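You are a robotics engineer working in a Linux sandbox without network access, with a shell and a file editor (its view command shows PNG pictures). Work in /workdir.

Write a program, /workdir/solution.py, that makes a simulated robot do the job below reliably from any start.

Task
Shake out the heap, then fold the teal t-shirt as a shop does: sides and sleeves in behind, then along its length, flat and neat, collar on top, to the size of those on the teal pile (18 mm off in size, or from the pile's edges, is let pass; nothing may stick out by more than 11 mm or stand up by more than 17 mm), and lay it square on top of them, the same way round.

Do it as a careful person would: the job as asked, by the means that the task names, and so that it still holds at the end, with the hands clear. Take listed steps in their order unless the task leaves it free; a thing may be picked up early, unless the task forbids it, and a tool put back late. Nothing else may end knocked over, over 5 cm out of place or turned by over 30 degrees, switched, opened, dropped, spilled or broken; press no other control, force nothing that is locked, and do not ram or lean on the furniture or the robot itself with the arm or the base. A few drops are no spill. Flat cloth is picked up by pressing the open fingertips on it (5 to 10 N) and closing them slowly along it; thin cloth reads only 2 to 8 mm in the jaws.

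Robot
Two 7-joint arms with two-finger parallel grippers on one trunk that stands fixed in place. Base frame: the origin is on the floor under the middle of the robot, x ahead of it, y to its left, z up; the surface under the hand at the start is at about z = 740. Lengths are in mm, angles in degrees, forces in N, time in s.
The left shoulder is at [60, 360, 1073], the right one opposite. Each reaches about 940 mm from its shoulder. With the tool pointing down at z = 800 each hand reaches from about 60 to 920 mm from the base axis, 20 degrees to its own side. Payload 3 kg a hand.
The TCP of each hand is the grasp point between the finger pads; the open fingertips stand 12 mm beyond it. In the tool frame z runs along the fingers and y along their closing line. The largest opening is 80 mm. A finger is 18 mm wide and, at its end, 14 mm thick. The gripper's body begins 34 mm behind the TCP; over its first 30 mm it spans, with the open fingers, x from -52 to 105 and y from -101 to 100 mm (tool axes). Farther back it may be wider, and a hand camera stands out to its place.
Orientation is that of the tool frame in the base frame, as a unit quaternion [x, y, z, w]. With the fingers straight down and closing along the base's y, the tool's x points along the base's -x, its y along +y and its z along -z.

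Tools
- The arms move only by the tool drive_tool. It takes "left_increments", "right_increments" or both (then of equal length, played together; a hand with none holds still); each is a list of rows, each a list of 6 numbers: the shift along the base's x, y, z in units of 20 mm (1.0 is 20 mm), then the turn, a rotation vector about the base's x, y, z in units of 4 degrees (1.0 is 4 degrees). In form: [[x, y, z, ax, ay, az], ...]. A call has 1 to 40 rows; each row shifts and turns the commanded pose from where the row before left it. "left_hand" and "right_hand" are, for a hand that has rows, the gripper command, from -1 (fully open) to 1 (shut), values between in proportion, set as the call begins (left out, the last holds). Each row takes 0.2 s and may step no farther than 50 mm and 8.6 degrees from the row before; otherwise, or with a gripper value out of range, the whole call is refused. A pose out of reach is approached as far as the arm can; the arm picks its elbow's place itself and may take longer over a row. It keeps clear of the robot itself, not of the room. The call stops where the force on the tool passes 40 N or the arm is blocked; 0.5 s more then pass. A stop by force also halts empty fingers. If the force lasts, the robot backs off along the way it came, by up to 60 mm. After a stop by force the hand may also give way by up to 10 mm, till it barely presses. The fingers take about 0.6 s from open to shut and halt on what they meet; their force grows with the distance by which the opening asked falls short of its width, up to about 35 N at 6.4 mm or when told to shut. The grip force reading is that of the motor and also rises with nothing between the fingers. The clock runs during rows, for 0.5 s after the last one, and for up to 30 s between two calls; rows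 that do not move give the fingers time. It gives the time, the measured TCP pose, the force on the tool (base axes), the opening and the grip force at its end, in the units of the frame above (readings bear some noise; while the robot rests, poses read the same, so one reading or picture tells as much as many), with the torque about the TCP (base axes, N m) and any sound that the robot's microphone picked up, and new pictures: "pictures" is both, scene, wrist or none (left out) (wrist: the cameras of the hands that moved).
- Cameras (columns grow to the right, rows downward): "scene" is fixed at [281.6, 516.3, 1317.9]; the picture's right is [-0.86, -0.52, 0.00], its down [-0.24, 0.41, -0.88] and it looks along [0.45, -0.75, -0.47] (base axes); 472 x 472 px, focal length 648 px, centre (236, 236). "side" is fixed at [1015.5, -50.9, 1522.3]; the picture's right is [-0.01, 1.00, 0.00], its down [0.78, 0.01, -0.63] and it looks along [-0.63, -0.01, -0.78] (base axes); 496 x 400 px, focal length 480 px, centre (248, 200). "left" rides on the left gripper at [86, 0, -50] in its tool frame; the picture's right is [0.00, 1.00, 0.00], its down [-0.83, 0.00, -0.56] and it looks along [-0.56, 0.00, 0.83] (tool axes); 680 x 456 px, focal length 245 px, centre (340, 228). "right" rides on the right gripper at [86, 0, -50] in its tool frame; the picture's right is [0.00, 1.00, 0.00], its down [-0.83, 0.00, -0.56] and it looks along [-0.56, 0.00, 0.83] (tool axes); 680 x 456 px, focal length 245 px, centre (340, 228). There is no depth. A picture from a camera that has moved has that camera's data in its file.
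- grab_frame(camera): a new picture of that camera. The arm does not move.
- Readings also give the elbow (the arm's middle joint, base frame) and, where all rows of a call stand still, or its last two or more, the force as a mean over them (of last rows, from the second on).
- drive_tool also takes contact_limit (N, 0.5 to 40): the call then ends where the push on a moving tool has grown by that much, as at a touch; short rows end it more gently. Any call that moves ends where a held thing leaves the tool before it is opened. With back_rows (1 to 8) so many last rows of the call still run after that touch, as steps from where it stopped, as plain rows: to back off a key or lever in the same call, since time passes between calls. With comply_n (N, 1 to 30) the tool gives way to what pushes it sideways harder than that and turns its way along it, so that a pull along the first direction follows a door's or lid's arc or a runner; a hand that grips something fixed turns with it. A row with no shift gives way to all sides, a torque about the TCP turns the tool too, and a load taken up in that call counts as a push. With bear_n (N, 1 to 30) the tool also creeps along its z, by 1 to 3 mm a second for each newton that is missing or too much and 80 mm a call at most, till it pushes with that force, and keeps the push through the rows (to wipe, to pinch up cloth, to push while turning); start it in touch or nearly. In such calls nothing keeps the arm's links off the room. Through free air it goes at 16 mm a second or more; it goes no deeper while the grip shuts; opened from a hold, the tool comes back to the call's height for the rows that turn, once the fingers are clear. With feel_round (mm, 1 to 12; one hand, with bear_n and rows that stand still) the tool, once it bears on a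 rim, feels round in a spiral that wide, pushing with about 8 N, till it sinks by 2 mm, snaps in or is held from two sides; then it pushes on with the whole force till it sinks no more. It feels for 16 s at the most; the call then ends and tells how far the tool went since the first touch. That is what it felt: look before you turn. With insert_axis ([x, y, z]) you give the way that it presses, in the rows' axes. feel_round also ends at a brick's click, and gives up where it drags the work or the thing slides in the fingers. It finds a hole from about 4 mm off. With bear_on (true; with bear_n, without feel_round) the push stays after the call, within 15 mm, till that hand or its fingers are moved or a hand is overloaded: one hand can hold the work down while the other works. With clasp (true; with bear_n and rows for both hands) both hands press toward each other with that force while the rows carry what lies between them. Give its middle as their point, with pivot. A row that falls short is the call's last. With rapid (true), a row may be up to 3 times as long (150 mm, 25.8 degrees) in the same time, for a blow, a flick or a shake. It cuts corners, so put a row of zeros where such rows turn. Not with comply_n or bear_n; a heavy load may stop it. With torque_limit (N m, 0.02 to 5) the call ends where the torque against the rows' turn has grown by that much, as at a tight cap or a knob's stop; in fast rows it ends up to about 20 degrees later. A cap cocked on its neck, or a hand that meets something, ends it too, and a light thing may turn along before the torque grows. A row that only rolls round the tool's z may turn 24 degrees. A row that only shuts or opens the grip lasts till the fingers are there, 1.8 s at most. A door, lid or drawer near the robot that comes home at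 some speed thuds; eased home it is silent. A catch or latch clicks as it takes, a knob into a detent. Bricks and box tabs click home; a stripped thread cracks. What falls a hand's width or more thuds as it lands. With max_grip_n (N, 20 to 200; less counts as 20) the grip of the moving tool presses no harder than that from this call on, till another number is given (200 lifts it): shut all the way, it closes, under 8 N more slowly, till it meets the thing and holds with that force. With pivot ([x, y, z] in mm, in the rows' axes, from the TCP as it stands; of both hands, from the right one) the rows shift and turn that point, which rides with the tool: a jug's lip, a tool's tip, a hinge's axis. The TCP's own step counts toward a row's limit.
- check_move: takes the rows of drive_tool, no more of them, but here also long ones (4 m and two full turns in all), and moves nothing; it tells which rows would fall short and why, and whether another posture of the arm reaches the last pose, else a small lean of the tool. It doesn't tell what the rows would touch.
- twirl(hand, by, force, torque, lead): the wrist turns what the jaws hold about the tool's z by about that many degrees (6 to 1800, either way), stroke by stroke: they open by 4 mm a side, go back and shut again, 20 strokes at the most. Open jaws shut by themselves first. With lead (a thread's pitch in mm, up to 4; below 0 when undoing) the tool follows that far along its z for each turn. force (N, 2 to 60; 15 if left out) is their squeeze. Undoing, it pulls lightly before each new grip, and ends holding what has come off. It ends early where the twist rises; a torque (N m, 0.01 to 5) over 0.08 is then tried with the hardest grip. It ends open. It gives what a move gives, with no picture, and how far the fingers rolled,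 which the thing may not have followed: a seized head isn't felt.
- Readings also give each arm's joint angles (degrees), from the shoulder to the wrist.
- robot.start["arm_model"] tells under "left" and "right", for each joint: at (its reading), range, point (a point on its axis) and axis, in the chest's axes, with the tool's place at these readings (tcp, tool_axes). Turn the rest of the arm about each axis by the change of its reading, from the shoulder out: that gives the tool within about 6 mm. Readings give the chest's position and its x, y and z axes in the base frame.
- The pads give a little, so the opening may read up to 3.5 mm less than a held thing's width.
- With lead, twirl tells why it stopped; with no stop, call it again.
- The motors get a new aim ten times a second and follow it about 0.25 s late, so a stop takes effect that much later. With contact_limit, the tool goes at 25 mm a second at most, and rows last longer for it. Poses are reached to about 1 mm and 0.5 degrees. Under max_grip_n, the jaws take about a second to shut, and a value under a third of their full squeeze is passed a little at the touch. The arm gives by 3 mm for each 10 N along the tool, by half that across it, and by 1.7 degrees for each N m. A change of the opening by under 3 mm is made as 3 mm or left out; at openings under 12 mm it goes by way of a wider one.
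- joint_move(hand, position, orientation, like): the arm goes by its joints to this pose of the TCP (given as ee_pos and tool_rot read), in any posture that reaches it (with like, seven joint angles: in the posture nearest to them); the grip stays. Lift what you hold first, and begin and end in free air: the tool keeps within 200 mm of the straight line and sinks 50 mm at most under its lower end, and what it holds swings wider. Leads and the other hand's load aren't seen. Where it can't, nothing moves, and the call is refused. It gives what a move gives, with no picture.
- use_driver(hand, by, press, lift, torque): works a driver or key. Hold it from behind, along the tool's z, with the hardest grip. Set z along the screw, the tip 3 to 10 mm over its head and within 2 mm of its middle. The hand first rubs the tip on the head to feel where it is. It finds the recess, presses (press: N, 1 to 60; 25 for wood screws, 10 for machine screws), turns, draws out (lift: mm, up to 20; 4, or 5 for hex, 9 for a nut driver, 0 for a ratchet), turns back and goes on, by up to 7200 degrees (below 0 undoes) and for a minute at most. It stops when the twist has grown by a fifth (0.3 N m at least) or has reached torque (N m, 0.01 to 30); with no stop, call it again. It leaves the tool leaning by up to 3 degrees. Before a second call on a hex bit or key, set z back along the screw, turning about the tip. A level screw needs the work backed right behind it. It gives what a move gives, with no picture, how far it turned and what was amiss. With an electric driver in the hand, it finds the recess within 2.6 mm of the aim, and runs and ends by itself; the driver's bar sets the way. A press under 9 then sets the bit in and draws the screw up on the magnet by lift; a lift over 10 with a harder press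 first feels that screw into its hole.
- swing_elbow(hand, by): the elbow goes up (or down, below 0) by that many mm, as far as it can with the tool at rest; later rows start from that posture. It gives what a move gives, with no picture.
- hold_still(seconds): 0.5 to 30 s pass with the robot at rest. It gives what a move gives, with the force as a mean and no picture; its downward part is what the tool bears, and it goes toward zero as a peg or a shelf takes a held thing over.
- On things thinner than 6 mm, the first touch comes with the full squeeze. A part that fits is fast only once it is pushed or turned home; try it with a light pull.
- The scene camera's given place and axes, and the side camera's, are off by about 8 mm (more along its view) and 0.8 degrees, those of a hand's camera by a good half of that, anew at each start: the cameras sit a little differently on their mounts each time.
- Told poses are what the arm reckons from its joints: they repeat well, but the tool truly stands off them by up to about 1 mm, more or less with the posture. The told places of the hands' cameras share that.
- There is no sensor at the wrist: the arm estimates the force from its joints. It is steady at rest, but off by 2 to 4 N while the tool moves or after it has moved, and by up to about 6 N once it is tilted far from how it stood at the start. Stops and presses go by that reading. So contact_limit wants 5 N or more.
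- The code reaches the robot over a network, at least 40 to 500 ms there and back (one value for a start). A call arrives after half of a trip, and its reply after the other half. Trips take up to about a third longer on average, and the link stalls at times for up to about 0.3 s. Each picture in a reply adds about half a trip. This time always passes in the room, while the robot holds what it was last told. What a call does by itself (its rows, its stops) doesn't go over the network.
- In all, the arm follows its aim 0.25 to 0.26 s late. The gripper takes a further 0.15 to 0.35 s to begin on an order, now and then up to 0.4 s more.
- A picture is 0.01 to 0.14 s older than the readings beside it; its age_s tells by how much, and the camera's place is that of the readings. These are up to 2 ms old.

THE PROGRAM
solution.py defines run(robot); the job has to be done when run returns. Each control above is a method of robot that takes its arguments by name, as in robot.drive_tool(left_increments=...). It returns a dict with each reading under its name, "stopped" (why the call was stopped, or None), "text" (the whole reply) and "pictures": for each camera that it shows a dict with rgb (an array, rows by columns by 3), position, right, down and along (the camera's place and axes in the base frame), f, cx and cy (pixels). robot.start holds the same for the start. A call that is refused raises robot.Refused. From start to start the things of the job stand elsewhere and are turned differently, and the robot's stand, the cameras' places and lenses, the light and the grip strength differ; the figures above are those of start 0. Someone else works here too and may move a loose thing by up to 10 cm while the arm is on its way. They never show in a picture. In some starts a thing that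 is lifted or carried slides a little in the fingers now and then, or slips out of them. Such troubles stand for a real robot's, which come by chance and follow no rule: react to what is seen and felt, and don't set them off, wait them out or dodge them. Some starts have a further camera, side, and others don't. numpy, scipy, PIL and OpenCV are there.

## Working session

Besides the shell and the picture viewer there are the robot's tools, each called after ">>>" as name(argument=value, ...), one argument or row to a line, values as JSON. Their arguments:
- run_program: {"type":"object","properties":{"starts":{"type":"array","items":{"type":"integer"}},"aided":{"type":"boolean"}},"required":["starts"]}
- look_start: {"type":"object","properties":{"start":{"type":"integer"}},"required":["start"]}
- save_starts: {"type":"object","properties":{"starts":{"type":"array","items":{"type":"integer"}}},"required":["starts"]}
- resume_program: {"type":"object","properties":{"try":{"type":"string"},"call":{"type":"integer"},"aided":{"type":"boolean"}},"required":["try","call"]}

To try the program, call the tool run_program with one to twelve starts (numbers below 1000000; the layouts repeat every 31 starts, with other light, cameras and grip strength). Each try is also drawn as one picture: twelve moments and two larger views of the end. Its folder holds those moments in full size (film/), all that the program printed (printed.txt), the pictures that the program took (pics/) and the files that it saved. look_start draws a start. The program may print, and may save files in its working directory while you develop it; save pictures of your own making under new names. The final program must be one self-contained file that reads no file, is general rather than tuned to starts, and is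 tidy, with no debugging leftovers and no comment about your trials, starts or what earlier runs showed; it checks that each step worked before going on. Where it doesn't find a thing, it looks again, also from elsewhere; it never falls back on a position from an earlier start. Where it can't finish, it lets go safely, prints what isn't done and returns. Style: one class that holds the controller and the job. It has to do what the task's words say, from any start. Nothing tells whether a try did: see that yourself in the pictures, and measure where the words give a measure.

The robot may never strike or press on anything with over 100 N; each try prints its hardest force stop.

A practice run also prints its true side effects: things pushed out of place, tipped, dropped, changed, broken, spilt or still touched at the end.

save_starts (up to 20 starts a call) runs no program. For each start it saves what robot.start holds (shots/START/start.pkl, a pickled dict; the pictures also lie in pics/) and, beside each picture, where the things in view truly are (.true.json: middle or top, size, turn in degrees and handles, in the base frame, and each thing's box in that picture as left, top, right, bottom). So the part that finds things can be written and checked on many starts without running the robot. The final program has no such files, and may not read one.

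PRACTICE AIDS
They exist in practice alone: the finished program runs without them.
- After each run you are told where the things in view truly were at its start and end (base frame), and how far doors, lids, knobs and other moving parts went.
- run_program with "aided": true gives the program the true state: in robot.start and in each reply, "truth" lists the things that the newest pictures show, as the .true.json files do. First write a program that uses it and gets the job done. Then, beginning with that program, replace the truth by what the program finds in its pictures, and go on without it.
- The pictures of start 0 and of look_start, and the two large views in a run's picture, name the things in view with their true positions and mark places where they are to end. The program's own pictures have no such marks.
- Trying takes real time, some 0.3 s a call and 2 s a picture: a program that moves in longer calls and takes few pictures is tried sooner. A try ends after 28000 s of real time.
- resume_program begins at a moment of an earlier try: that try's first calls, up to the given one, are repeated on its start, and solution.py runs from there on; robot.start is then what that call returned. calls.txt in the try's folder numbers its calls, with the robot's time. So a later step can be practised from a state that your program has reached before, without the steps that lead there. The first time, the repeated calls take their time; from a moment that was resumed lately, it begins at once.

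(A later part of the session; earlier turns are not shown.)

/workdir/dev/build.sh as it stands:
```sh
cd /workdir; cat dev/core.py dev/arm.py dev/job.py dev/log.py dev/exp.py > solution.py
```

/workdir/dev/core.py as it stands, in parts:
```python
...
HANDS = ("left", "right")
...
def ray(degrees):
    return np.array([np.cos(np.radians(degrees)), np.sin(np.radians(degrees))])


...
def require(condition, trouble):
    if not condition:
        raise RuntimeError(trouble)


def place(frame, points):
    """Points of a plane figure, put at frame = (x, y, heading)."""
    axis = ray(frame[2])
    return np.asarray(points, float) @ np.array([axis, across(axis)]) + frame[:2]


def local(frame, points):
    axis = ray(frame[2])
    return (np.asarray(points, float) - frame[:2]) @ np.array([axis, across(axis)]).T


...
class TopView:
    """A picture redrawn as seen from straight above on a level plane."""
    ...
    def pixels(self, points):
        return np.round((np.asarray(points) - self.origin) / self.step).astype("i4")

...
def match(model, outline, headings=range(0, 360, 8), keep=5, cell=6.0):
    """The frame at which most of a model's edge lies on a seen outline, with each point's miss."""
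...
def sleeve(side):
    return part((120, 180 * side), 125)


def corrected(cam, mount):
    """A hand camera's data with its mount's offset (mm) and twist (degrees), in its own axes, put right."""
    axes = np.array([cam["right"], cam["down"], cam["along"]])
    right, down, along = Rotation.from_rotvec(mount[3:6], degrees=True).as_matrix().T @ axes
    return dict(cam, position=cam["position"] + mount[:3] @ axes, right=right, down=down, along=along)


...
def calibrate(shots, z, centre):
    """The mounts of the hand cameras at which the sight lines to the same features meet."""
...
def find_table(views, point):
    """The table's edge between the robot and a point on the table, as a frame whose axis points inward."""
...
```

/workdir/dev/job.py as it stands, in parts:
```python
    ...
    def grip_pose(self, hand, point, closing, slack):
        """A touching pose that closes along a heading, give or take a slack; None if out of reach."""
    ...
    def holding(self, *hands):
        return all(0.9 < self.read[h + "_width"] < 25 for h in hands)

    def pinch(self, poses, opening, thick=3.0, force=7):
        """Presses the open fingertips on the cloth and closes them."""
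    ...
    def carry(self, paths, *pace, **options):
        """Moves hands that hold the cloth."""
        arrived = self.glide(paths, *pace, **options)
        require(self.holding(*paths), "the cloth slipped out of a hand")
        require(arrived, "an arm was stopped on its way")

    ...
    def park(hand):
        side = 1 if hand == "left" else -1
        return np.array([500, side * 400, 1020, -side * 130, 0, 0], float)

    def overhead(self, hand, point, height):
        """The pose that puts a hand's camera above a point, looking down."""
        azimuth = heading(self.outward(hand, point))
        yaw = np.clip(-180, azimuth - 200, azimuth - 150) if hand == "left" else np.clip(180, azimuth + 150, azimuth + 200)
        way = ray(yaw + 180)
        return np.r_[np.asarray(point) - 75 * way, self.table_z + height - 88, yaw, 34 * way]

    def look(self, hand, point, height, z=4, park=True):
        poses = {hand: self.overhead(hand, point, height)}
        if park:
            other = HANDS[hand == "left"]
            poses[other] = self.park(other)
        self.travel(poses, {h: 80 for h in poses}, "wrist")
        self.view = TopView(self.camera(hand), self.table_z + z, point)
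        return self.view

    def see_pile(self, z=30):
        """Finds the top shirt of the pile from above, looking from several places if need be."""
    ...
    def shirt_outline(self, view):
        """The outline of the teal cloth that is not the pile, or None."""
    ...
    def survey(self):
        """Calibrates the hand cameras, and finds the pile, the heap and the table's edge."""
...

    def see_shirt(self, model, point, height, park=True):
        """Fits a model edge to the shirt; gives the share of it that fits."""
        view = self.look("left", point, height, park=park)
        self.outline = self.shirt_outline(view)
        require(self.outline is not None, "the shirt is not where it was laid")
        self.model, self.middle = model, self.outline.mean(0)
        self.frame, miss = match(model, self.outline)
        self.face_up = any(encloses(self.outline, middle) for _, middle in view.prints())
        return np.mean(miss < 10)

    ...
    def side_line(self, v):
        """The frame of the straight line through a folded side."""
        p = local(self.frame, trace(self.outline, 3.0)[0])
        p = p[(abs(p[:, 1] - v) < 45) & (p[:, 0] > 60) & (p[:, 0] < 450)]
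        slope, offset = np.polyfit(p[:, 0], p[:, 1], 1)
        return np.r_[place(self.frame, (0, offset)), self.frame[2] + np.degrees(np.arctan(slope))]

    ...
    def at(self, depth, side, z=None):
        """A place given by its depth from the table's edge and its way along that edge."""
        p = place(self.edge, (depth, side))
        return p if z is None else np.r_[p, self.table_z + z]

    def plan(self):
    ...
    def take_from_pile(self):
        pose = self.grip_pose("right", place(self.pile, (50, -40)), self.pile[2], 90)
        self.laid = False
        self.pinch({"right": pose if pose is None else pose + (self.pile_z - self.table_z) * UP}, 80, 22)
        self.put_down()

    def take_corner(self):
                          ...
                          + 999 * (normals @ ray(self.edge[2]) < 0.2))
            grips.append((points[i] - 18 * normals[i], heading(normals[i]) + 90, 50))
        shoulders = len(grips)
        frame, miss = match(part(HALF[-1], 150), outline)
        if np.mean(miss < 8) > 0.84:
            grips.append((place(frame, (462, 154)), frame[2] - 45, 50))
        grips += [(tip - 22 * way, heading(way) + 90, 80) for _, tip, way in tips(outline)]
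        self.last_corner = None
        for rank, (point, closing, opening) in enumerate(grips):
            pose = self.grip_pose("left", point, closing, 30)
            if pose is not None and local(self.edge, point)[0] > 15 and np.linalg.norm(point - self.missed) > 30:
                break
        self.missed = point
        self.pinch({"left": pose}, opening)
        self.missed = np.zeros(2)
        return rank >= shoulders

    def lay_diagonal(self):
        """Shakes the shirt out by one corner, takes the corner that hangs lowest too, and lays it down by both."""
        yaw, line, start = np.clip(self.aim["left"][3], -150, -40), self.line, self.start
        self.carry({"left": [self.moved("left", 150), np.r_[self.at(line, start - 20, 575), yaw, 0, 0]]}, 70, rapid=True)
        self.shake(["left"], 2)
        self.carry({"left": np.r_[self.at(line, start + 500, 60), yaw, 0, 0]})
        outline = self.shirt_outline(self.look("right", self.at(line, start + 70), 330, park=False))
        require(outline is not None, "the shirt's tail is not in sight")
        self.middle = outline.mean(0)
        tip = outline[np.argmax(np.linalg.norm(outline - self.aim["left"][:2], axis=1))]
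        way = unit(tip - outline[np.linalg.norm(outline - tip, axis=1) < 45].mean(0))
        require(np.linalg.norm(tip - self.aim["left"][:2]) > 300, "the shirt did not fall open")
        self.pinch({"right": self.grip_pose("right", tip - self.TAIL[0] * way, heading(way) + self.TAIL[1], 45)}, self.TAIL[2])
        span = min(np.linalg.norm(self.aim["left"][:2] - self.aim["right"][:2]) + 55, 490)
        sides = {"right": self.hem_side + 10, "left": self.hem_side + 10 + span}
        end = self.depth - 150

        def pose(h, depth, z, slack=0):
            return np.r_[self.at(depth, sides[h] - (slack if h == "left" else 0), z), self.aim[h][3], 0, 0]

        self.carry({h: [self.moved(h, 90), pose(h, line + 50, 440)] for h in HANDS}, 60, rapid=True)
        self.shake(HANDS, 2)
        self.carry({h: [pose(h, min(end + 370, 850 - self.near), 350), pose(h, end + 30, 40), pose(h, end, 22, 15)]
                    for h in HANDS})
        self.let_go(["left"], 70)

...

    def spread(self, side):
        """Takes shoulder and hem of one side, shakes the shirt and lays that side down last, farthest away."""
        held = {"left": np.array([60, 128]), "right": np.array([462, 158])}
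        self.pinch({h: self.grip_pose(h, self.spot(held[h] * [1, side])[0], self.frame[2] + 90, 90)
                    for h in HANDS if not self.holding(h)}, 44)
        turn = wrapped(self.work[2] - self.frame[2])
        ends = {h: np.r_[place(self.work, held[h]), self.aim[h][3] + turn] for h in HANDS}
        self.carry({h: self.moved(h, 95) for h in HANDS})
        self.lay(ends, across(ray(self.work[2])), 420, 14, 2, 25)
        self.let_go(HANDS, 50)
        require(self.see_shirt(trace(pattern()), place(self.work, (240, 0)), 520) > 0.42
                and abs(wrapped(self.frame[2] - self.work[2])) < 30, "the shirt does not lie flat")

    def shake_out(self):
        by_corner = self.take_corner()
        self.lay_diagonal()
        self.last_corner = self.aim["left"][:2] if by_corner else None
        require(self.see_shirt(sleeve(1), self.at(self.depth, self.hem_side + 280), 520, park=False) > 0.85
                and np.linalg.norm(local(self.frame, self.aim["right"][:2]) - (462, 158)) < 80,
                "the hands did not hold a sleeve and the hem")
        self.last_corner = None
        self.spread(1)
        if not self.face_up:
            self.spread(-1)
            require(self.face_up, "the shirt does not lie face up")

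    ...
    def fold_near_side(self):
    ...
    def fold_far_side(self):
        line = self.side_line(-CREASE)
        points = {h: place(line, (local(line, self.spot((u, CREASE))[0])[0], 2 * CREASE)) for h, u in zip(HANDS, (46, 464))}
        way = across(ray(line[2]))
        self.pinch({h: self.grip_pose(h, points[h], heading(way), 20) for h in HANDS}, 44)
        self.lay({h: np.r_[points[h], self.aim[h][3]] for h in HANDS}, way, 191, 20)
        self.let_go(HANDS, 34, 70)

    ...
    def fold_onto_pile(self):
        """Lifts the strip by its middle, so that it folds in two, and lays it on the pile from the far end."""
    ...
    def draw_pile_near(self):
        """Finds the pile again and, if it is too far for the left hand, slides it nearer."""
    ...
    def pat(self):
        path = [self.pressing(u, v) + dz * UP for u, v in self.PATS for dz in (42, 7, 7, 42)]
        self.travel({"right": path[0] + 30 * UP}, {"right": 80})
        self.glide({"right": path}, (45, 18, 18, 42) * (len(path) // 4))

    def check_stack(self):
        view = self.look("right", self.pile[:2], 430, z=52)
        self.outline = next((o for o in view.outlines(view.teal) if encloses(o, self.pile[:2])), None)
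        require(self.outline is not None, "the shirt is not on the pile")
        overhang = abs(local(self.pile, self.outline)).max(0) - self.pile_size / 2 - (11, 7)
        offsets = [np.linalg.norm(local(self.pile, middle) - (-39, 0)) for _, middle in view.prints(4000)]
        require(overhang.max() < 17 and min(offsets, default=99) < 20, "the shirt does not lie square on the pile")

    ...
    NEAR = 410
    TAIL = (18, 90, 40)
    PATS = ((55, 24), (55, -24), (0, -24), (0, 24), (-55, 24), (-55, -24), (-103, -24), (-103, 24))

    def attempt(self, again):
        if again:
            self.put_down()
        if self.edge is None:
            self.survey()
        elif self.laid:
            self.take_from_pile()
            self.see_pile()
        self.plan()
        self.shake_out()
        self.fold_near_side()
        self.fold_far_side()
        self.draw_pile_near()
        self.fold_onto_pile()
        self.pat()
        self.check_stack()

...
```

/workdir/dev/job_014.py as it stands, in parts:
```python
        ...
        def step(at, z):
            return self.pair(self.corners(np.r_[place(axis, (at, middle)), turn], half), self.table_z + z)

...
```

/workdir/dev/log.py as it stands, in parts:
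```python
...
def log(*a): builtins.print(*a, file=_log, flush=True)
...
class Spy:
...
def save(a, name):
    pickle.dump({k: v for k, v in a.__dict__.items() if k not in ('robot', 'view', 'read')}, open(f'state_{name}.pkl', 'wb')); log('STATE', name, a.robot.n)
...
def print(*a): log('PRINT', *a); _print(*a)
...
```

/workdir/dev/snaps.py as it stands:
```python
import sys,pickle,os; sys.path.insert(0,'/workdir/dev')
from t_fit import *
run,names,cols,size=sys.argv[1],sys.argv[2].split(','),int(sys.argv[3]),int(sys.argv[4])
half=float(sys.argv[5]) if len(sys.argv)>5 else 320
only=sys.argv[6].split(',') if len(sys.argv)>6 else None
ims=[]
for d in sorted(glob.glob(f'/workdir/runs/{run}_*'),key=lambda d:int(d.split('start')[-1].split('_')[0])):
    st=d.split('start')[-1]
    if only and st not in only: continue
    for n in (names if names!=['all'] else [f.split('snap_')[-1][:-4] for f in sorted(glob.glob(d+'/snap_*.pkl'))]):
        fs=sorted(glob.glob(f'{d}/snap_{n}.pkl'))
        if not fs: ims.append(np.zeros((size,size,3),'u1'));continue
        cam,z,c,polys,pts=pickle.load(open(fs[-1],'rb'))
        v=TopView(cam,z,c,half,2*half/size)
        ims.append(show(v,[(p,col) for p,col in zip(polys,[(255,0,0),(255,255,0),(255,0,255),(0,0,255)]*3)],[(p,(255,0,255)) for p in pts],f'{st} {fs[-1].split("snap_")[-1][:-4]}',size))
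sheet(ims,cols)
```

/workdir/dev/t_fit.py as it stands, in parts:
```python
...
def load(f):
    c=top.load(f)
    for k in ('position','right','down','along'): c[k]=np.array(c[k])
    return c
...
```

```bash
cd /workdir && ls shots/ shots/7 shots/7/pics 2>/dev/null | head -50; ls runs | grep -E 'start(7|38)$'; cat dev/exp_036.py; cat dev/dry.py
```

```text
shots/:
0
1
10
11
12
13
14
15
16
17
18
19
2
3
4
5
6
7
8
9

shots/7:
pics
start.pkl

shots/7/pics:
000_left.json
000_left.png
000_left.true.json
000_right.json
000_right.png
000_right.true.json
000_scene.json
000_scene.png
000_scene.true.json
000_side.json
000_side.png
000_side.true.json
006_start7
KNOWN = {0:(450,652,-269,8),1:(245,476,-321,0),2:(450,648,-283,9),3:(340,576,-276,0),4:(348,524,-158,1),5:(455,644,-280,-10),6:(398,566,-384,-8),8:(295,545,-282,0),9:(402,633,-215,-1),10:(300,525,-174,3),11:(402,680,-226,10),12:(450,612,-330,0),13:(500,605,-313,-8),14:(450,605,-341,1),15:(360,582,-354,0),16:(450,621,-215,0),17:(450,679,-209,0),18:(348,572,-134,-1),19:(402,592,-371,9)}
class Virtual(Dev):
    def holding(a, *h): return True
    def see_shirt(a, model, point, height, park=True):
        a.travel({'left': a.overhead('left', point, height), 'right': a.park('right')})
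        a.frame = a.strip + [4, 0, 0]; a.outline = place(a.frame, trace(pattern(CREASE + 1, CREASE + 1), 1.5)[0]); a.face_up = True; return 1
    def pinch(a, poses, opening, *x):
        if not a.glide({h: [p + 90 * UP, p + 33 * UP] for h, p in poses.items()}, (90, 35), {h: 76 for h in poses}, 1, True):
            a.travel({h: p + 90 * UP for h, p in poses.items()})
        require(a.glide({h: p + 5 * UP for h, p in poses.items()}, 13), "a hand did not get to the cloth")
        a.drive({h: [[0] * 6] for h in poses}, {h: 3 for h in poses})
        if 'right' in poses: a.note = f"{a.room}/{a.aside} {ints(a.read['left_joint angles'])}"
def run(robot):
    a = Virtual(Spy(robot)); a.pile_size = np.array([222, 200.]); k = START // 31 + 6 * (START % 31 == 19)
    rng = np.random.default_rng(1)
    cases = [(n, v, 410) for n, v in KNOWN.items()] + [(n, KNOWN[n], near) for n in (1, 3, 4, 8, 10, 15, 18) for near in (372, 392)]
    while len(cases) < 72:
        e = rng.choice([250, 300, 350, 400, 450, 500]); cases.append(('r', (int(e), int(e + rng.uniform(170, 290)), int(rng.uniform(-390, -120)), int(rng.uniform(-10, 10))), 410))
    for name, (e, x, y, h), a.NEAR in cases[k::12]:
        a.edge = np.array([e, 0, 0.]); a.pile = np.array([x, y, h], float); ShirtFolder.plan(a); a.pile[0] -= a.shortfall(0) and a.shortfall(12); a.note = ''
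        try: a.fold_onto_pile(); r = 'ok'
        except (RuntimeError, robot.Refused) as t:
            r = str(t)[:60]
            for h_ in HANDS: a.glide({h_: a.moved(h_, 60)})
            try: a.withdraw(HANDS)
            except robot.Refused as t: log('refused', t)
        log('CASE', name, (e, x, y, h), a.NEAR, 'strip', ints(a.strip[:2]), a.note, r)
"""Dry run with a fake robot and scripted cloth, to catch plain errors."""
import sys,os,pickle,inspect,numpy as np,cv2
from scipy.spatial.transform import Rotation as R
sys.path.insert(0,'/workdir')
n=int(sys.argv[1]) if len(sys.argv)>1 else 0
os.makedirs(f'/tmp/dry_start{n}',exist_ok=True); os.chdir(f'/tmp/dry_start{n}'); open('log.txt','w')
import solution as S
class Fake:
    class Refused(Exception): pass
    def __init__(s):
        s.start=pickle.load(open('/workdir/shots/0/start.pkl','rb')); s.r=dict(s.start); s.t=0
        s.w={h:80 for h in S.HANDS}
        rng=np.random.default_rng(0)
        s.base=np.clip(np.array([205,160,105])*(1+0.5*cv2.GaussianBlur(rng.normal(size=(1600,1600)),(0,0),3)[...,None]),0,255).astype('u1')
        s.base[:,:450]=(120,120,125)
        s.set('heap')
    def set(s,k):
        right=False; frame=(660,-90,88) if right else (660,390,-88)
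        im=s.base.copy(); px=lambda p:np.round(np.asarray(p)+[0,800]).astype('i4')
        f=np.array(frame,float); pile=np.array([664,-259,5.])
        def draw(f,poly,pr):
            cv2.fillPoly(im,[px(S.place(f,poly))],(60,130,135))
            if pr is not None: cv2.circle(im,tuple(int(a) for a in px(S.place(f,pr))),50,(225,220,215),-1)
        draw(pile,S.box(220,198),(-38,0))
        if k=='heap': draw(np.array([666,30,0.]),[(-90,-60),(60,-90),(100,40),(0,80),(-60,140)],None)
        if k=='line': draw(np.array([600,40,90.]),[(0,0),(100,-50),(450,0),(100,60)],None)
        if k=='diag': draw(np.array([700,-60,120.] if right else [779,262,216.]),np.vstack([S.HALF,[(119,-266),(47,-147),(0,-51)]]),(164,0))
        if k=='flat': draw(f,S.pattern(),(164,0))
        if k=='one': draw(f-[95,5,2],(S.pattern(None,99) if right else S.pattern(99)),(164,0))
        if k=='two': draw(f-[95,5,2],S.pattern(99,99),(164,0))
        if k=='packet': draw(np.array([600,270,86.] if right else [580,200,91.]),S.box(230,205),(-40,0))
        if k=='done': draw(pile,S.box(230,205),(-40,0))
        s.im=im
    def pic(s,h):
        Rm=R.from_quat(s.r[h+'_tool_rot']); c=dict(position=np.array(s.r[h+'_ee_pos'])+Rm.apply([86,0,-50]),right=Rm.apply([0,1,0]),down=Rm.apply(S.unit([-.83,0,-.56])),along=Rm.apply(S.unit([-.56,0,.83])),f=245,cx=340,cy=228,age_s=0.05)
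        u,v=np.meshgrid(np.arange(680),np.arange(456)); d=S.sight_lines(c,np.c_[u.ravel(),v.ravel()])
        p=c['position']+d*((750-c['position'][2])/np.minimum(d[:,2],-1e-3))[:,None]
        c['rgb']=cv2.remap(s.im,p[:,0].reshape(456,680).astype('f4'),(p[:,1]+800).reshape(456,680).astype('f4'),1); return c
    def drive_tool(s,**k):
        r=s.r=dict(s.r); names=[f.function for f in inspect.stack()]; pics={}; rows=0
        lens={len(k[h+'_increments']) for h in S.HANDS if h+'_increments' in k}; assert len(lens)==1 and 1<=max(lens)<=40,lens
        for h in S.HANDS:
            if h+'_increments' not in k: assert h+'_hand' not in k,'grip without rows'; continue
            for row in k[h+'_increments']:
                m=3 if k.get('rapid') else 1
                assert np.linalg.norm(row[:3])*20<=50*m and np.linalg.norm(row[3:])*4<=8.6*m,row
                r[h+'_ee_pos']=list(np.array(r[h+'_ee_pos'])+20*np.array(row[:3])); r[h+'_tool_rot']=list((R.from_rotvec(4*np.array(row[3:]),degrees=True)*R.from_quat(r[h+'_tool_rot'])).as_quat())
                if r[h+'_ee_pos'][2]<749: print('LOW',names[2:6],r[h+'_ee_pos'])
            if h+'_hand' in k: r[h+'_width']=max(40*(1-k[h+'_hand']),3.0)
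        s.t+=0.2*max(lens)+0.8
        for fn,st in (('lay_diagonal','diag'),('spread','flat'),('fold_near_side','one'),('fold_far_side','two'),('fold_onto_pile','done')):
            if 'let_go' in names and fn in names: s.set(st)
        if 'shake' in names and 'lay_diagonal' in names and ('right_increments' not in k or 'left_increments' not in k): s.set('line')
        if k.get('pictures','none')!='none': pics={h:s.pic(h) for h in S.HANDS if h+'_increments' in k}
        r.update(pictures=pics,stopped=None,text='',time_s=round(s.t,1)); return r
    def grab_frame(s,camera): return dict(s.r,pictures={camera:s.pic(camera)})
    def joint_move(s,hand,position,orientation,like):
        s.r=dict(s.r); s.r[hand+'_ee_pos']=position; s.r[hand+'_tool_rot']=orientation; s.r['text']=''; return s.r
    def check_move(s,**k): return dict(text='fine')
    def hold_still(s,seconds): return dict(s.r,pictures={})
S.run(Fake())
```

```bash
cd /workdir && python3 - <<'EOF'
from PIL import Image
import glob, json
fs=['shots/7/pics/000_scene.png','shots/7/pics/000_side.png','shots/7/pics/000_left.png','shots/7/pics/000_right.png']
W=Image.new('RGB',(1400,940))
for f,p in zip(fs,[(0,0),(480,0),(0,480),(690,480)]): W.paste(Image.open(f),p)
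W.save('/tmp/m.png')
print(open('shots/7/pics/000_side.true.json').read()[:3000])
EOF
ls runs/006_start7 runs/006_start7/pics | head -40; cat dev/t_cal.py | head -40
```

```text
{"time_s": 0.0, "things": [{"name": "teal t-shirt", "centre": [707.0, -8.0, 770.0], "corners": [[661.0, 117.0, 755.0], [655.0, -101.0, 753.0], [796.0, -88.0, 746.0], [748.0, 83.0, 749.0]], "top_z": 828.0, "own_corners": [[645.0, 42.0, 742.0], [685.0, -30.0, 745.0], [661.0, -82.0, 741.0], [693.0, 96.0, 741.0]], "lies_open": 0.18, "neck": [787.0, -71.0, 749.0], "box": [198, 256, 343, 365]}, {"name": "folded teal t-shirt", "centre": [526.0, -219.0, 771.0], "size": [215.0, 244.0, 21.0], "yaw": -138.0, "tilt": 0, "foot_top_z": [761.0, 781.0], "box": [199, 388, 352, 400]}, {"name": "folded teal t-shirt", "centre": [533.0, -225.0, 750.0], "size": [215.0, 244.0, 21.0], "yaw": -140.0, "tilt": 0, "foot_top_z": [738.0, 762.0]}]}
runs/006_start7:
calls.txt
film
film.png
log.txt
pics
printed.txt
shots.pkl
solution.py

runs/006_start7/pics:
000_left.json
000_left.png
000_right.json
000_right.png
000_scene.json
000_scene.png
000_side.json
000_side.png
001_left.json
001_left.png
001_right.json
001_right.png
002_left.json
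002_left.png
002_right.json
002_right.png
003_left.json
003_left.png
003_right.json
003_right.png
005_left.json
005_left.png
005_right.json
005_right.png
006_left.json
006_left.png
006_right.json
006_right.png
import sys,pickle,time; sys.path.insert(0,'/workdir/dev')
import core
from t_fit import *
np.set_printoptions(precision=2,suppress=True)
for st,(px,py) in {2:(648,-283),7:(526,-219),13:(773,-313),18:(572,-134)}.items():
    S=pickle.load(open(f'runs/006_start{st}/shots.pkl','rb'))
    shots=[(h,s['pictures'][h]) for s in S for h in HANDS]
    for NP,sub in ((7,shots),(6,shots),(6,shots[2:10]),(6,shots[2:8])):
        core.NP=NP
        t=time.process_time();m=calibrate(sub,740,(650,-50));print(st,NP,len(sub),m['left'],m['right'],round(time.process_time()-t,1))
        if NP==6 and len(sub)==12: M=m
    for mm in ({h:np.zeros(6) for h in HANDS},M):
        P=[]
        for h,c in shots:
            p=TopView(corrected(c,mm[h]),780,(px,py),200,1).prints()
            if p and p[0][0]>6000: P.append(p[0][1])
        print('   disc',len(P),np.mean(P,0)-[px,py],np.std(P,0))
```

View /tmp/m.png

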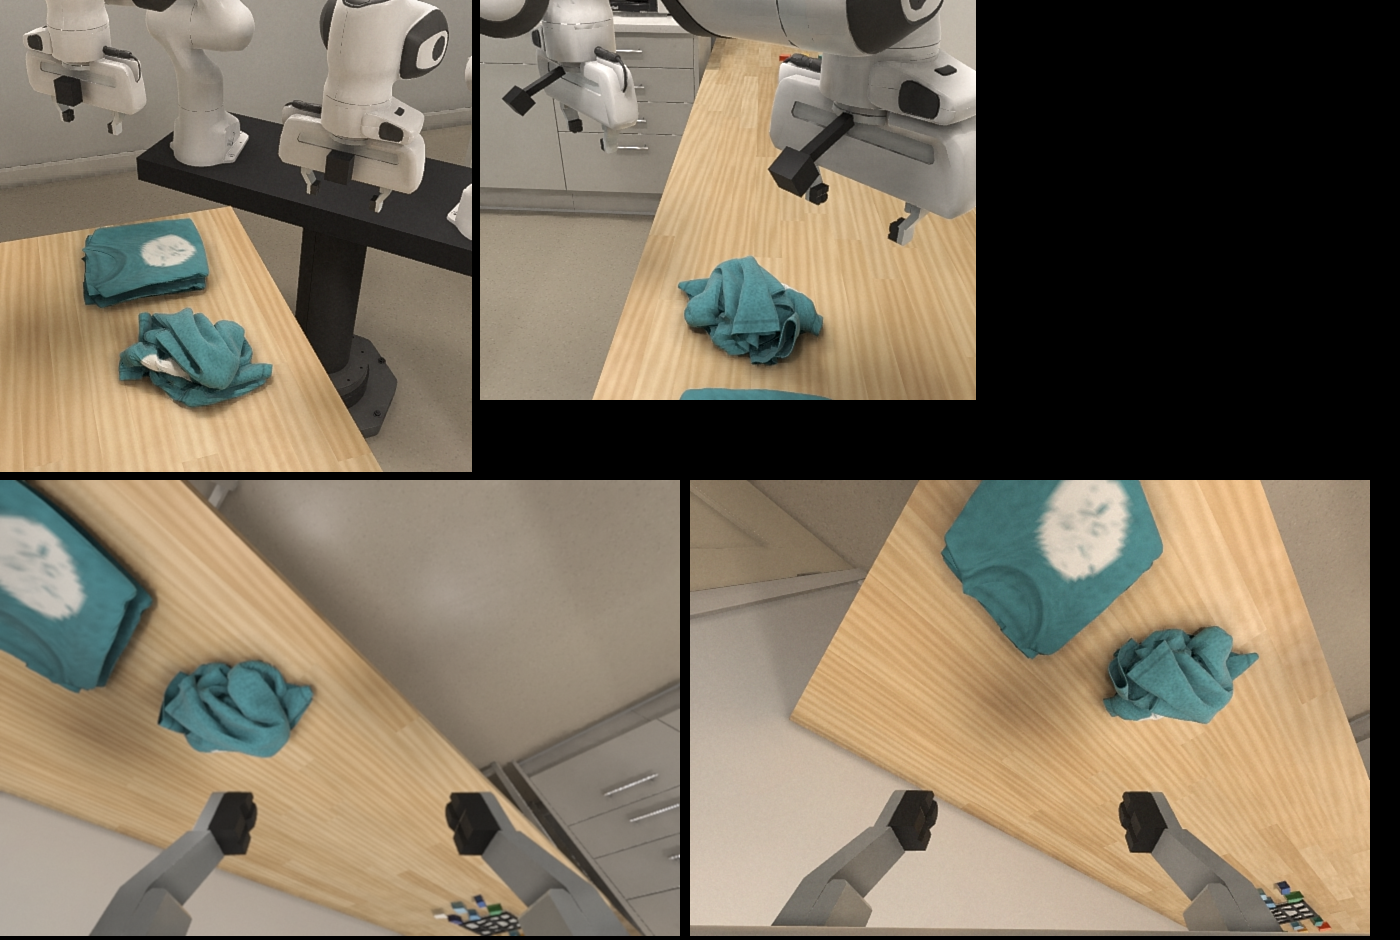

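```bash
cd /workdir && cat > /tmp/l7.py <<'EOF'
import sys, pickle, numpy as np
exec(open('/workdir/dev/core.py').read())
S=pickle.load(open('/workdir/runs/006_start7/shots.pkl','rb'))
shots=[(h,s['pictures'][h]) for s in S for h in HANDS]
m=calibrate(shots,740,(650,-50))
cams=[corrected(c,m[h]) for h,c in shots]
views=[TopView(c,740,(650,0),750,1.5) for c in cams]
st=np.stack([np.where(v.seen[...,None],v.rgb,np.nan) for v in views])
im=np.nan_to_num(np.nanmedian(st,0)).astype('u1').copy()
v=views[0]
e=find_table([TopView(c,740,(600,50),600,4) for c in cams],np.array([707,-8.]))
print(e, e[:2]@ray(e[2]))
for s,col in (((60,360),(255,0,0)),((60,-360),(0,0,255))):
    for r in (800,900): cv2.circle(im,tuple(v.pixels(s)),int(r/1.5),col,1)
for x in range(0,1400,100):
    cv2.line(im,tuple(v.pixels((x,-750))),tuple(v.pixels((x,750))),(90,90,90),1)
for y in range(-700,800,100):
    cv2.line(im,tuple(v.pixels((-100,y))),tuple(v.pixels((1400,y))),(90,90,90),1)
cv2.line(im,tuple(v.pixels(place(e,(0,-500)))),tuple(v.pixels(place(e,(0,1500)))),(0,255,0),1)
im=np.ascontiguousarray(im.transpose(1,0,2)[::-1,::-1])
cv2.imwrite('/tmp/m.png',im[...,::-1])
EOF
python3 /tmp/l7.py 2>&1 | grep -v Warn
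```

```text
  im=np.nan_to_num(np.nanmedian(st,0)).astype('u1').copy()
[ 211.77848097 -211.77848097  -45.        ] 299.49999999999994
```

View /tmp/m.png

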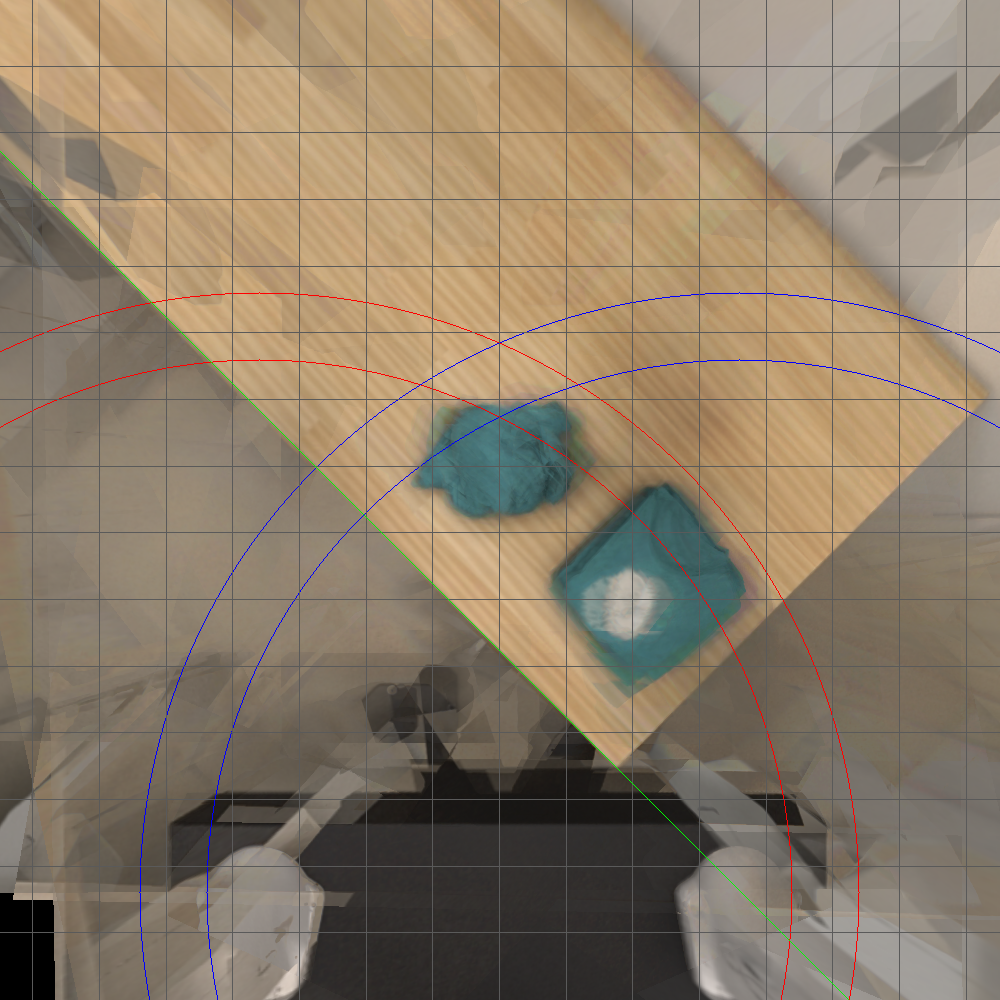

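```bash
cd /workdir && cp dev/job.py dev/job_037.py && python3 - <<'EOF'
s=open('dev/job.py').read()
def rep(a,b):
    global s
    assert s.count(a)==1,(a,s.count(a))
    s=s.replace(a,b)
rep('''    def see_shirt(self, model, point, height, park=True):
        """Fits a model edge to the shirt; gives the share of it that fits."""
        view = self.look("left", point, height, park=park)
''','''    def see_shirt(self, model, point, height, headings=range(0, 360, 8)):
        """Fits a model edge to the shirt; gives the share of it that fits."""
        view = self.look("left", point, height)
''')
rep("match(model, self.outline)\n        self.face_up","match(model, self.outline, headings)\n        self.face_up")
rep('''    def look(self, hand, point, height, z=4, park=True):
        poses = {hand: self.overhead(hand, point, height)}
        if park:
            other = HANDS[hand == "left"]
            poses[other] = self.park(other)
''','''    def look(self, hand, point, height, z=4):
        poses = {hand: self.overhead(hand, point, height)}
        other = HANDS[hand == "left"]
        if not self.holding(other):
            poses[other] = self.park(other)
''')
rep('''        self.carry({"left": np.r_[self.at(line, start + 500, 60), yaw, 0, 0]})
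        outline = self.shirt_outline(self.look("right", self.at(line, start + 70), 330, park=False))
''','''        self.carry({"left": [np.r_[self.at(line, start + run, 60), yaw, 0, 0] for run in (500, 501 + self.DRAG)]})
        outline = self.shirt_outline(self.look("right", self.at(line, start + 70 + self.DRAG), 330))
''')
rep('''    def spread(self, side):''','''    def spread(self, side, hem=462):''')
rep('''"right": np.array([462, 158])}''','''"right": np.array([hem, 158])}''')
rep('''        require(self.see_shirt(sleeve(1), self.at(self.depth, self.hem_side + 280), 520, park=False) > 0.85
                and np.linalg.norm(local(self.frame, self.aim["right"][:2]) - (462, 158)) < 80,
                "the hands did not hold a sleeve and the hem")
        self.last_corner = None
        self.spread(1)
''','''        share = self.see_shirt(sleeve(1), self.at(self.depth, self.hem_side + 280), 520,
                               self.edge[2] + np.arange(-160, -110, 6))
        u, v = local(self.frame, self.aim["right"][:2])
        require(share > 0.7 and 320 < u < 520 and abs(v - 160) < 55, "the hands did not hold a sleeve and the hem")
        self.last_corner = None
        self.spread(1, min(u + 35, 462))
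''')
rep("    TAIL = (18, 90, 40)\n","    TAIL = (14, 0, 44)\n    DRAG = 80\n")
rep('''        p = p[(abs(p[:, 1] - v) < 45) & (p[:, 0] > 60) & (p[:, 0] < 450)]
''','''        p = p[(abs(p[:, 1] - v) < 45) & (p[:, 0] > 60) & (p[:, 0] < 450)]
        require(len(p) > 50, "a folded side is not in sight")
''')
rep('''        for rank, (point, closing, opening) in enumerate(grips):
            pose = self.grip_pose("left", point, closing, 30)
            if pose is not None and local(self.edge, point)[0] > 15 and np.linalg.norm(point - self.missed) > 30:
                break
        self.missed = point
        self.pinch({"left": pose}, opening)
        self.missed = np.zeros(2)
        return rank >= shoulders
''','''        for rank, (point, closing, opening) in enumerate(grips):
            pose = self.grip_pose("left", point, closing, 30)
            if pose is not None and local(self.edge, point)[0] > 15 and np.linalg.norm(point - self.missed) > 30:
                self.missed = point
                self.pinch({"left": pose}, opening)
                self.missed = np.zeros(2)
                return rank >= shoulders
        self.missed = np.zeros(2)
        raise RuntimeError("no corner of the shirt lies within reach")
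''')
i=s.index("    def attempt(self, again):")
s=s[:i]+'''    def attempt(self):
        if self.edge is None:
            self.survey()
        else:
            if self.laid:
                self.take_from_pile()
            self.see_pile()
        self.plan()
        self.shake_out()
        self.fold_near_side()
        self.fold_far_side()
        self.draw_pile_near()
        self.fold_onto_pile()
        self.pat()
        self.check_stack()

    def succeeds(self, step):
        try:
            step()
        except (RuntimeError, ValueError, self.robot.Refused) as trouble:
            print(f"Setback: {trouble}.")
            return False
        return True

    def persist(self, step, times, left_undone):
        """Does a step, again if need be; after a setback the hands put down what they hold."""
        for _ in range(times):
            if self.succeeds(step):
                return
            self.succeeds(self.put_down)
        print(f"Not done: {left_undone}.")

    def run(self):
        self.persist(self.attempt, self.TRIES, "the shirt does not lie folded on the pile")
        self.persist(self.push_pile_back, 2, "the pile is not back in its place")
'''
open('dev/job.py','w').write(s)
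EOF
cat > dev/exp.py <<'EOF'
class Done(Exception): pass
class Shake(Dev):
    def spread(a, *x): raise Done
def run(robot):
    a = Shake(Spy(robot)); a.TRIES = 1
    try: a.run()
    except Done: log('DONE')
EOF
sh dev/build.sh && python3 dev/dry.py 0; tail -5 /tmp/dry_start0/log.txt
```

```text
#22 look/see_shirt r5 t=41.4 (1.8/0) l:[578, 178, 1174] F[0, 0, 0] w80.0
     ! 
fit diag 1.0 [781, 261, -144] True
STATE 02diag 22
DONE
```

>>> run_program(
  starts=[0,6,33,37,93,99,13,18,1,8,17,12],
  aided=true,
)

```text
start 0: the program ran to its end; ended at 53 s after 22 calls; force stops 0; side effects: class shirt is still touched; picture: runs/038_start0/film.png
truly, at the start (base frame, mm): teal t-shirt middle [666.0, 7.0, 770.0], its own corners (two of the hem, then the upper outer ends) [[593.0, 38.0, 742.0], [651.0, -20.0, 745.0], [642.0, -76.0, 741.0], [625.0, 103.0, 741.0]], the middle of its top edge [761.0, -32.0, 749.0], 18% lying open; folded teal t-shirt middle [652.0, -269.0, 771.0], turned -82.0 degrees; folded teal t-shirt middle [664.0, -259.0, 750.0], turned -85.0 degrees
truly, at the end (base frame, mm): teal t-shirt middle [622.0, 161.0, 747.0], its own corners (two of the hem, then the upper outer ends) [[678.0, 130.0, 744.0], [497.0, -97.0, 747.0], [845.0, 30.0, 748.0], [513.0, 363.0, 741.0]], the middle of its top edge [763.0, 303.0, 742.0], 68% lying open; folded teal t-shirt middle [664.0, -259.0, 750.0], turned -85.0 degrees; folded teal t-shirt middle [652.0, -269.0, 771.0], turned -82.0 degrees

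start 6: the program ran to its end; ended at 50 s after 22 calls; force stops 0; side effects: class shirt is still touched; picture: runs/038_start6/film.png
truly, at the start (base frame, mm): teal t-shirt middle [644.0, -69.0, 770.0], its own corners (two of the hem, then the upper outer ends) [[572.0, -35.0, 742.0], [628.0, -95.0, 745.0], [617.0, -151.0, 741.0], [606.0, 29.0, 741.0]], the middle of its top edge [737.0, -112.0, 749.0], 18% lying open; folded teal t-shirt middle [586.0, -384.0, 771.0], turned -98.0 degrees; folded teal t-shirt middle [596.0, -388.0, 750.0], turned -101.0 degrees
truly, at the end (base frame, mm): teal t-shirt middle [562.0, 130.0, 747.0], its own corners (two of the hem, then the upper outer ends) [[602.0, 109.0, 742.0], [445.0, -127.0, 742.0], [786.0, -2.0, 748.0], [461.0, 318.0, 741.0]], the middle of its top edge [709.0, 271.0, 742.0], 68% lying open; folded teal t-shirt middle [596.0, -388.0, 750.0], turned -101.0 degrees; folded teal t-shirt middle [586.0, -384.0, 771.0], turned -98.0 degrees

start 33: the program ran to its end; ended at 57 s after 22 calls; force stops 0; side effects: class shirt is still touched; picture: runs/038_start33/film.png
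truly, at the start (base frame, mm): teal t-shirt middle [666.0, 5.0, 770.0], its own corners (two of the hem, then the upper outer ends) [[601.0, 53.0, 742.0], [645.0, -17.0, 745.0], [622.0, -70.0, 741.0], [648.0, 109.0, 741.0]], the middle of its top edge [748.0, -54.0, 749.0], 18% lying open; folded teal t-shirt middle [648.0, -283.0, 771.0], turned -81.0 degrees; folded teal t-shirt middle [660.0, -271.0, 750.0], turned -83.0 degrees
truly, at the end (base frame, mm): teal t-shirt middle [625.0, 141.0, 747.0], its own corners (two of the hem, then the upper outer ends) [[669.0, 107.0, 742.0], [499.0, -108.0, 754.0], [853.0, 6.0, 748.0], [514.0, 341.0, 748.0]], the middle of its top edge [768.0, 280.0, 742.0], 70% lying open; folded teal t-shirt middle [660.0, -271.0, 750.0], turned -83.0 degrees; folded teal t-shirt middle [648.0, -283.0, 771.0], turned -81.0 degrees

start 37: the program ran to its end; ended at 54 s after 22 calls; force stops 0; side effects: class shirt is still touched; picture: runs/038_start37/film.png
truly, at the start (base frame, mm): teal t-shirt middle [644.0, -69.0, 770.0], its own corners (two of the hem, then the upper outer ends) [[572.0, -35.0, 742.0], [628.0, -95.0, 745.0], [617.0, -151.0, 741.0], [606.0, 29.0, 741.0]], the middle of its top edge [737.0, -112.0, 749.0], 18% lying open; folded teal t-shirt middle [586.0, -384.0, 771.0], turned -98.0 degrees; folded teal t-shirt middle [596.0, -388.0, 750.0], turned -101.0 degrees
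truly, at the end (base frame, mm): teal t-shirt middle [560.0, 141.0, 746.0], its own corners (two of the hem, then the upper outer ends) [[617.0, 107.0, 742.0], [448.0, -125.0, 758.0], [786.0, 18.0, 747.0], [458.0, 345.0, 741.0]], the middle of its top edge [702.0, 282.0, 742.0], 69% lying open; folded teal t-shirt middle [596.0, -388.0, 750.0], turned -101.0 degrees; folded teal t-shirt middle [586.0, -384.0, 771.0], turned -98.0 degrees

start 93: the program ran to its end; ended at 49 s after 22 calls; force stops 0; side effects: class shirt is still touched; picture: runs/038_start93/film.png
truly, at the start (base frame, mm): teal t-shirt middle [666.0, 7.0, 770.0], its own corners (two of the hem, then the upper outer ends) [[593.0, 39.0, 742.0], [651.0, -20.0, 745.0], [642.0, -76.0, 741.0], [625.0, 103.0, 741.0]], the middle of its top edge [761.0, -32.0, 749.0], 18% lying open; folded teal t-shirt middle [653.0, -269.0, 771.0], turned -82.0 degrees; folded teal t-shirt middle [664.0, -259.0, 750.0], turned -85.0 degrees
truly, at the end (base frame, mm): teal t-shirt middle [611.0, 166.0, 746.0], its own corners (two of the hem, then the upper outer ends) [[646.0, 148.0, 742.0], [498.0, -92.0, 752.0], [838.0, 34.0, 749.0], [512.0, 366.0, 754.0]], the middle of its top edge [760.0, 303.0, 742.0], 69% lying open; folded teal t-shirt middle [664.0, -259.0, 750.0], turned -85.0 degrees; folded teal t-shirt middle [653.0, -269.0, 771.0], turned -82.0 degrees

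start 99: the program ran to its end; ended at 47 s after 22 calls; force stops 0; side effects: class shirt is still touched; picture: runs/038_start99/film.png
truly, at the start (base frame, mm): teal t-shirt middle [644.0, -69.0, 770.0], its own corners (two of the hem, then the upper outer ends) [[572.0, -35.0, 742.0], [628.0, -95.0, 745.0], [617.0, -151.0, 741.0], [606.0, 29.0, 741.0]], the middle of its top edge [737.0, -112.0, 749.0], 18% lying open; folded teal t-shirt middle [586.0, -384.0, 771.0], turned -98.0 degrees; folded teal t-shirt middle [596.0, -388.0, 750.0], turned -101.0 degrees
truly, at the end (base frame, mm): teal t-shirt middle [576.0, 126.0, 746.0], its own corners (two of the hem, then the upper outer ends) [[635.0, 99.0, 742.0], [442.0, -119.0, 755.0], [801.0, -12.0, 748.0], [466.0, 355.0, 741.0]], the middle of its top edge [722.0, 262.0, 742.0], 70% lying open; folded teal t-shirt middle [596.0, -388.0, 750.0], turned -101.0 degrees; folded teal t-shirt middle [586.0, -384.0, 771.0], turned -98.0 degrees

start 13: the program ran to its end; ended at 56 s after 23 calls; force stops 1, the hardest at 40 N; side effects: class shirt is still touched; picture: runs/038_start13/film.png
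truly, at the start (base frame, mm): teal t-shirt middle [684.0, -28.0, 770.0], its own corners (two of the hem, then the upper outer ends) [[621.0, 22.0, 742.0], [662.0, -50.0, 745.0], [638.0, -102.0, 741.0], [669.0, 75.0, 741.0]], the middle of its top edge [764.0, -91.0, 749.0], 18% lying open; folded teal t-shirt middle [773.0, -313.0, 771.0], turned -98.0 degrees
truly, at the end (base frame, mm): teal t-shirt middle [666.0, 127.0, 748.0], its own corners (two of the hem, then the upper outer ends) [[722.0, 106.0, 742.0], [551.0, -121.0, 755.0], [890.0, -6.0, 749.0], [560.0, 318.0, 744.0]], the middle of its top edge [809.0, 264.0, 742.0], 68% lying open; folded teal t-shirt middle [773.0, -313.0, 771.0], turned -98.0 degrees; folded teal t-shirt middle [782.0, -318.0, 750.0], turned -100.0 degrees

start 18: the program ran to its end; ended at 53 s after 22 calls; force stops 0; side effects: class shirt is still touched; picture: runs/038_start18/film.png
truly, at the start (base frame, mm): teal t-shirt middle [594.0, 110.0, 770.0], its own corners (two of the hem, then the upper outer ends) [[517.0, 134.0, 742.0], [582.0, 82.0, 745.0], [579.0, 25.0, 741.0], [543.0, 202.0, 741.0]], the middle of its top edge [692.0, 81.0, 749.0], 18% lying open; folded teal t-shirt middle [572.0, -134.0, 771.0], turned -91.0 degrees; folded teal t-shirt middle [581.0, -131.0, 750.0], turned -93.0 degrees
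truly, at the end (base frame, mm): teal t-shirt middle [579.0, 291.0, 746.0], its own corners (two of the hem, then the upper outer ends) [[630.0, 260.0, 747.0], [450.0, 31.0, 746.0], [804.0, 156.0, 747.0], [463.0, 516.0, 746.0]], the middle of its top edge [719.0, 430.0, 742.0], 69% lying open; folded teal t-shirt middle [581.0, -131.0, 750.0], turned -93.0 degrees; folded teal t-shirt middle [572.0, -134.0, 771.0], turned -91.0 degrees

start 1: the program ran to its end; ended at 54 s after 22 calls; force stops 0; side effects: class shirt is still touched; picture: runs/038_start1/film.png
truly, at the start (base frame, mm): teal t-shirt middle [431.0, -31.0, 770.0], its own corners (two of the hem, then the upper outer ends) [[354.0, -8.0, 742.0], [419.0, -59.0, 745.0], [416.0, -116.0, 741.0], [379.0, 60.0, 741.0]], the middle of its top edge [529.0, -60.0, 749.0], 18% lying open; folded teal t-shirt middle [476.0, -321.0, 771.0], turned -90.0 degrees; folded teal t-shirt middle [485.0, -317.0, 750.0], turned -92.0 degrees
truly, at the end (base frame, mm): teal t-shirt middle [568.0, 151.0, 747.0], its own corners (two of the hem, then the upper outer ends) [[631.0, 112.0, 742.0], [451.0, -121.0, 751.0], [795.0, 25.0, 749.0], [459.0, 343.0, 748.0]], the middle of its top edge [706.0, 296.0, 742.0], 69% lying open; folded teal t-shirt middle [485.0, -317.0, 750.0], turned -92.0 degrees; folded teal t-shirt middle [476.0, -321.0, 771.0], turned -90.0 degrees

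start 8: the program ran to its end; ended at 53 s after 23 calls; force stops 1, the hardest at 41 N; side effects: class shirt is still touched; picture: runs/038_start8/film.png
truly, at the start (base frame, mm): teal t-shirt middle [498.0, -17.0, 770.0], its own corners (two of the hem, then the upper outer ends) [[428.0, 25.0, 742.0], [479.0, -41.0, 745.0], [462.0, -95.0, 741.0], [469.0, 84.0, 741.0]], the middle of its top edge [586.0, -68.0, 749.0], 18% lying open; folded teal t-shirt middle [545.0, -282.0, 771.0], turned -83.0 degrees; folded teal t-shirt middle [557.0, -272.0, 750.0], turned -86.0 degrees
truly, at the end (base frame, mm): teal t-shirt middle [573.0, 143.0, 748.0], its own corners (two of the hem, then the upper outer ends) [[575.0, 66.0, 742.0], [474.0, -73.0, 742.0], [798.0, 24.0, 749.0], [458.0, 327.0, 742.0]], the middle of its top edge [711.0, 293.0, 746.0], 69% lying open; folded teal t-shirt middle [557.0, -272.0, 750.0], turned -86.0 degrees; folded teal t-shirt middle [545.0, -282.0, 771.0], turned -83.0 degrees

start 17: the program ran to its end; ended at 52 s after 22 calls; force stops 0; side effects: class shirt is still touched; picture: runs/038_start17/film.png
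truly, at the start (base frame, mm): teal t-shirt middle [645.0, 54.0, 770.0], its own corners (two of the hem, then the upper outer ends) [[571.0, 85.0, 742.0], [630.0, 27.0, 745.0], [621.0, -29.0, 741.0], [604.0, 150.0, 741.0]], the middle of its top edge [740.0, 15.0, 749.0], 18% lying open; folded teal t-shirt middle [679.0, -209.0, 771.0], turned -93.0 degrees; folded teal t-shirt middle [689.0, -209.0, 750.0], turned -96.0 degrees
truly, at the end (base frame, mm): teal t-shirt middle [611.0, 221.0, 746.0], its own corners (two of the hem, then the upper outer ends) [[672.0, 190.0, 741.0], [497.0, -39.0, 753.0], [839.0, 94.0, 746.0], [501.0, 437.0, 749.0]], the middle of its top edge [752.0, 362.0, 742.0], 69% lying open; folded teal t-shirt middle [679.0, -209.0, 771.0], turned -93.0 degrees; folded teal t-shirt middle [689.0, -209.0, 750.0], turned -96.0 degrees

start 12: the program ran to its end; ended at 62 s after 22 calls; force stops 0; side effects: class shirt is still touched; picture: runs/038_start12/film.png
truly, at the start (base frame, mm): teal t-shirt middle [683.0, -41.0, 770.0], its own corners (two of the hem, then the upper outer ends) [[614.0, 1.0, 742.0], [663.0, -66.0, 745.0], [646.0, -120.0, 741.0], [655.0, 60.0, 741.0]], the middle of its top edge [770.0, -94.0, 749.0], 18% lying open; folded teal t-shirt middle [612.0, -330.0, 771.0], turned -83.0 degrees; folded teal t-shirt middle [624.0, -320.0, 750.0], turned -86.0 degrees
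truly, at the end (base frame, mm): teal t-shirt middle [612.0, 140.0, 746.0], its own corners (two of the hem, then the upper outer ends) [[671.0, 106.0, 742.0], [497.0, -122.0, 752.0], [839.0, 16.0, 748.0], [516.0, 341.0, 747.0]], the middle of its top edge [753.0, 281.0, 742.0], 68% lying open; folded teal t-shirt middle [624.0, -320.0, 750.0], turned -86.0 degrees; folded teal t-shirt middle [612.0, -330.0, 771.0], turned -83.0 degrees
```

```bash
cd /workdir; grep -H 'DONE\|PRINT\|^fit' runs/038_*/log.txt | sed 's/runs.038_//;s/.log.txt//'; python3 dev/tails.py 038 look/lay_diagonal right 6 270 230; cp /tmp/m.png /tmp/t.png; python3 dev/snaps.py 038 02diag 6 270 330
```

```text
start0:fit diag 1.0 [778, 304, -143] True
start0:DONE
start1:fit diag 1.0 [717, 301, -141] True
start1:DONE
start12:fit diag 1.0 [762, 291, -140] True
start12:DONE
start13:fit diag 1.0 [824, 268, -143] True
start13:DONE
start17:fit diag 1.0 [760, 369, -141] True
start17:DONE
start18:fit diag 1.0 [739, 431, -143] True
start18:DONE
start33:fit diag 1.0 [785, 283, -143] True
start33:DONE
start37:fit diag 1.0 [709, 287, -141] True
start37:DONE
start6:fit diag 1.0 [717, 275, -142] True
start6:DONE
start8:fit diag 1.0 [721, 298, -141] True
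start8:DONE
start93:fit diag 1.0 [773, 309, -143] True
start93:DONE
start99:fit diag 1.0 [740, 264, -144] True
start99:DONE
```

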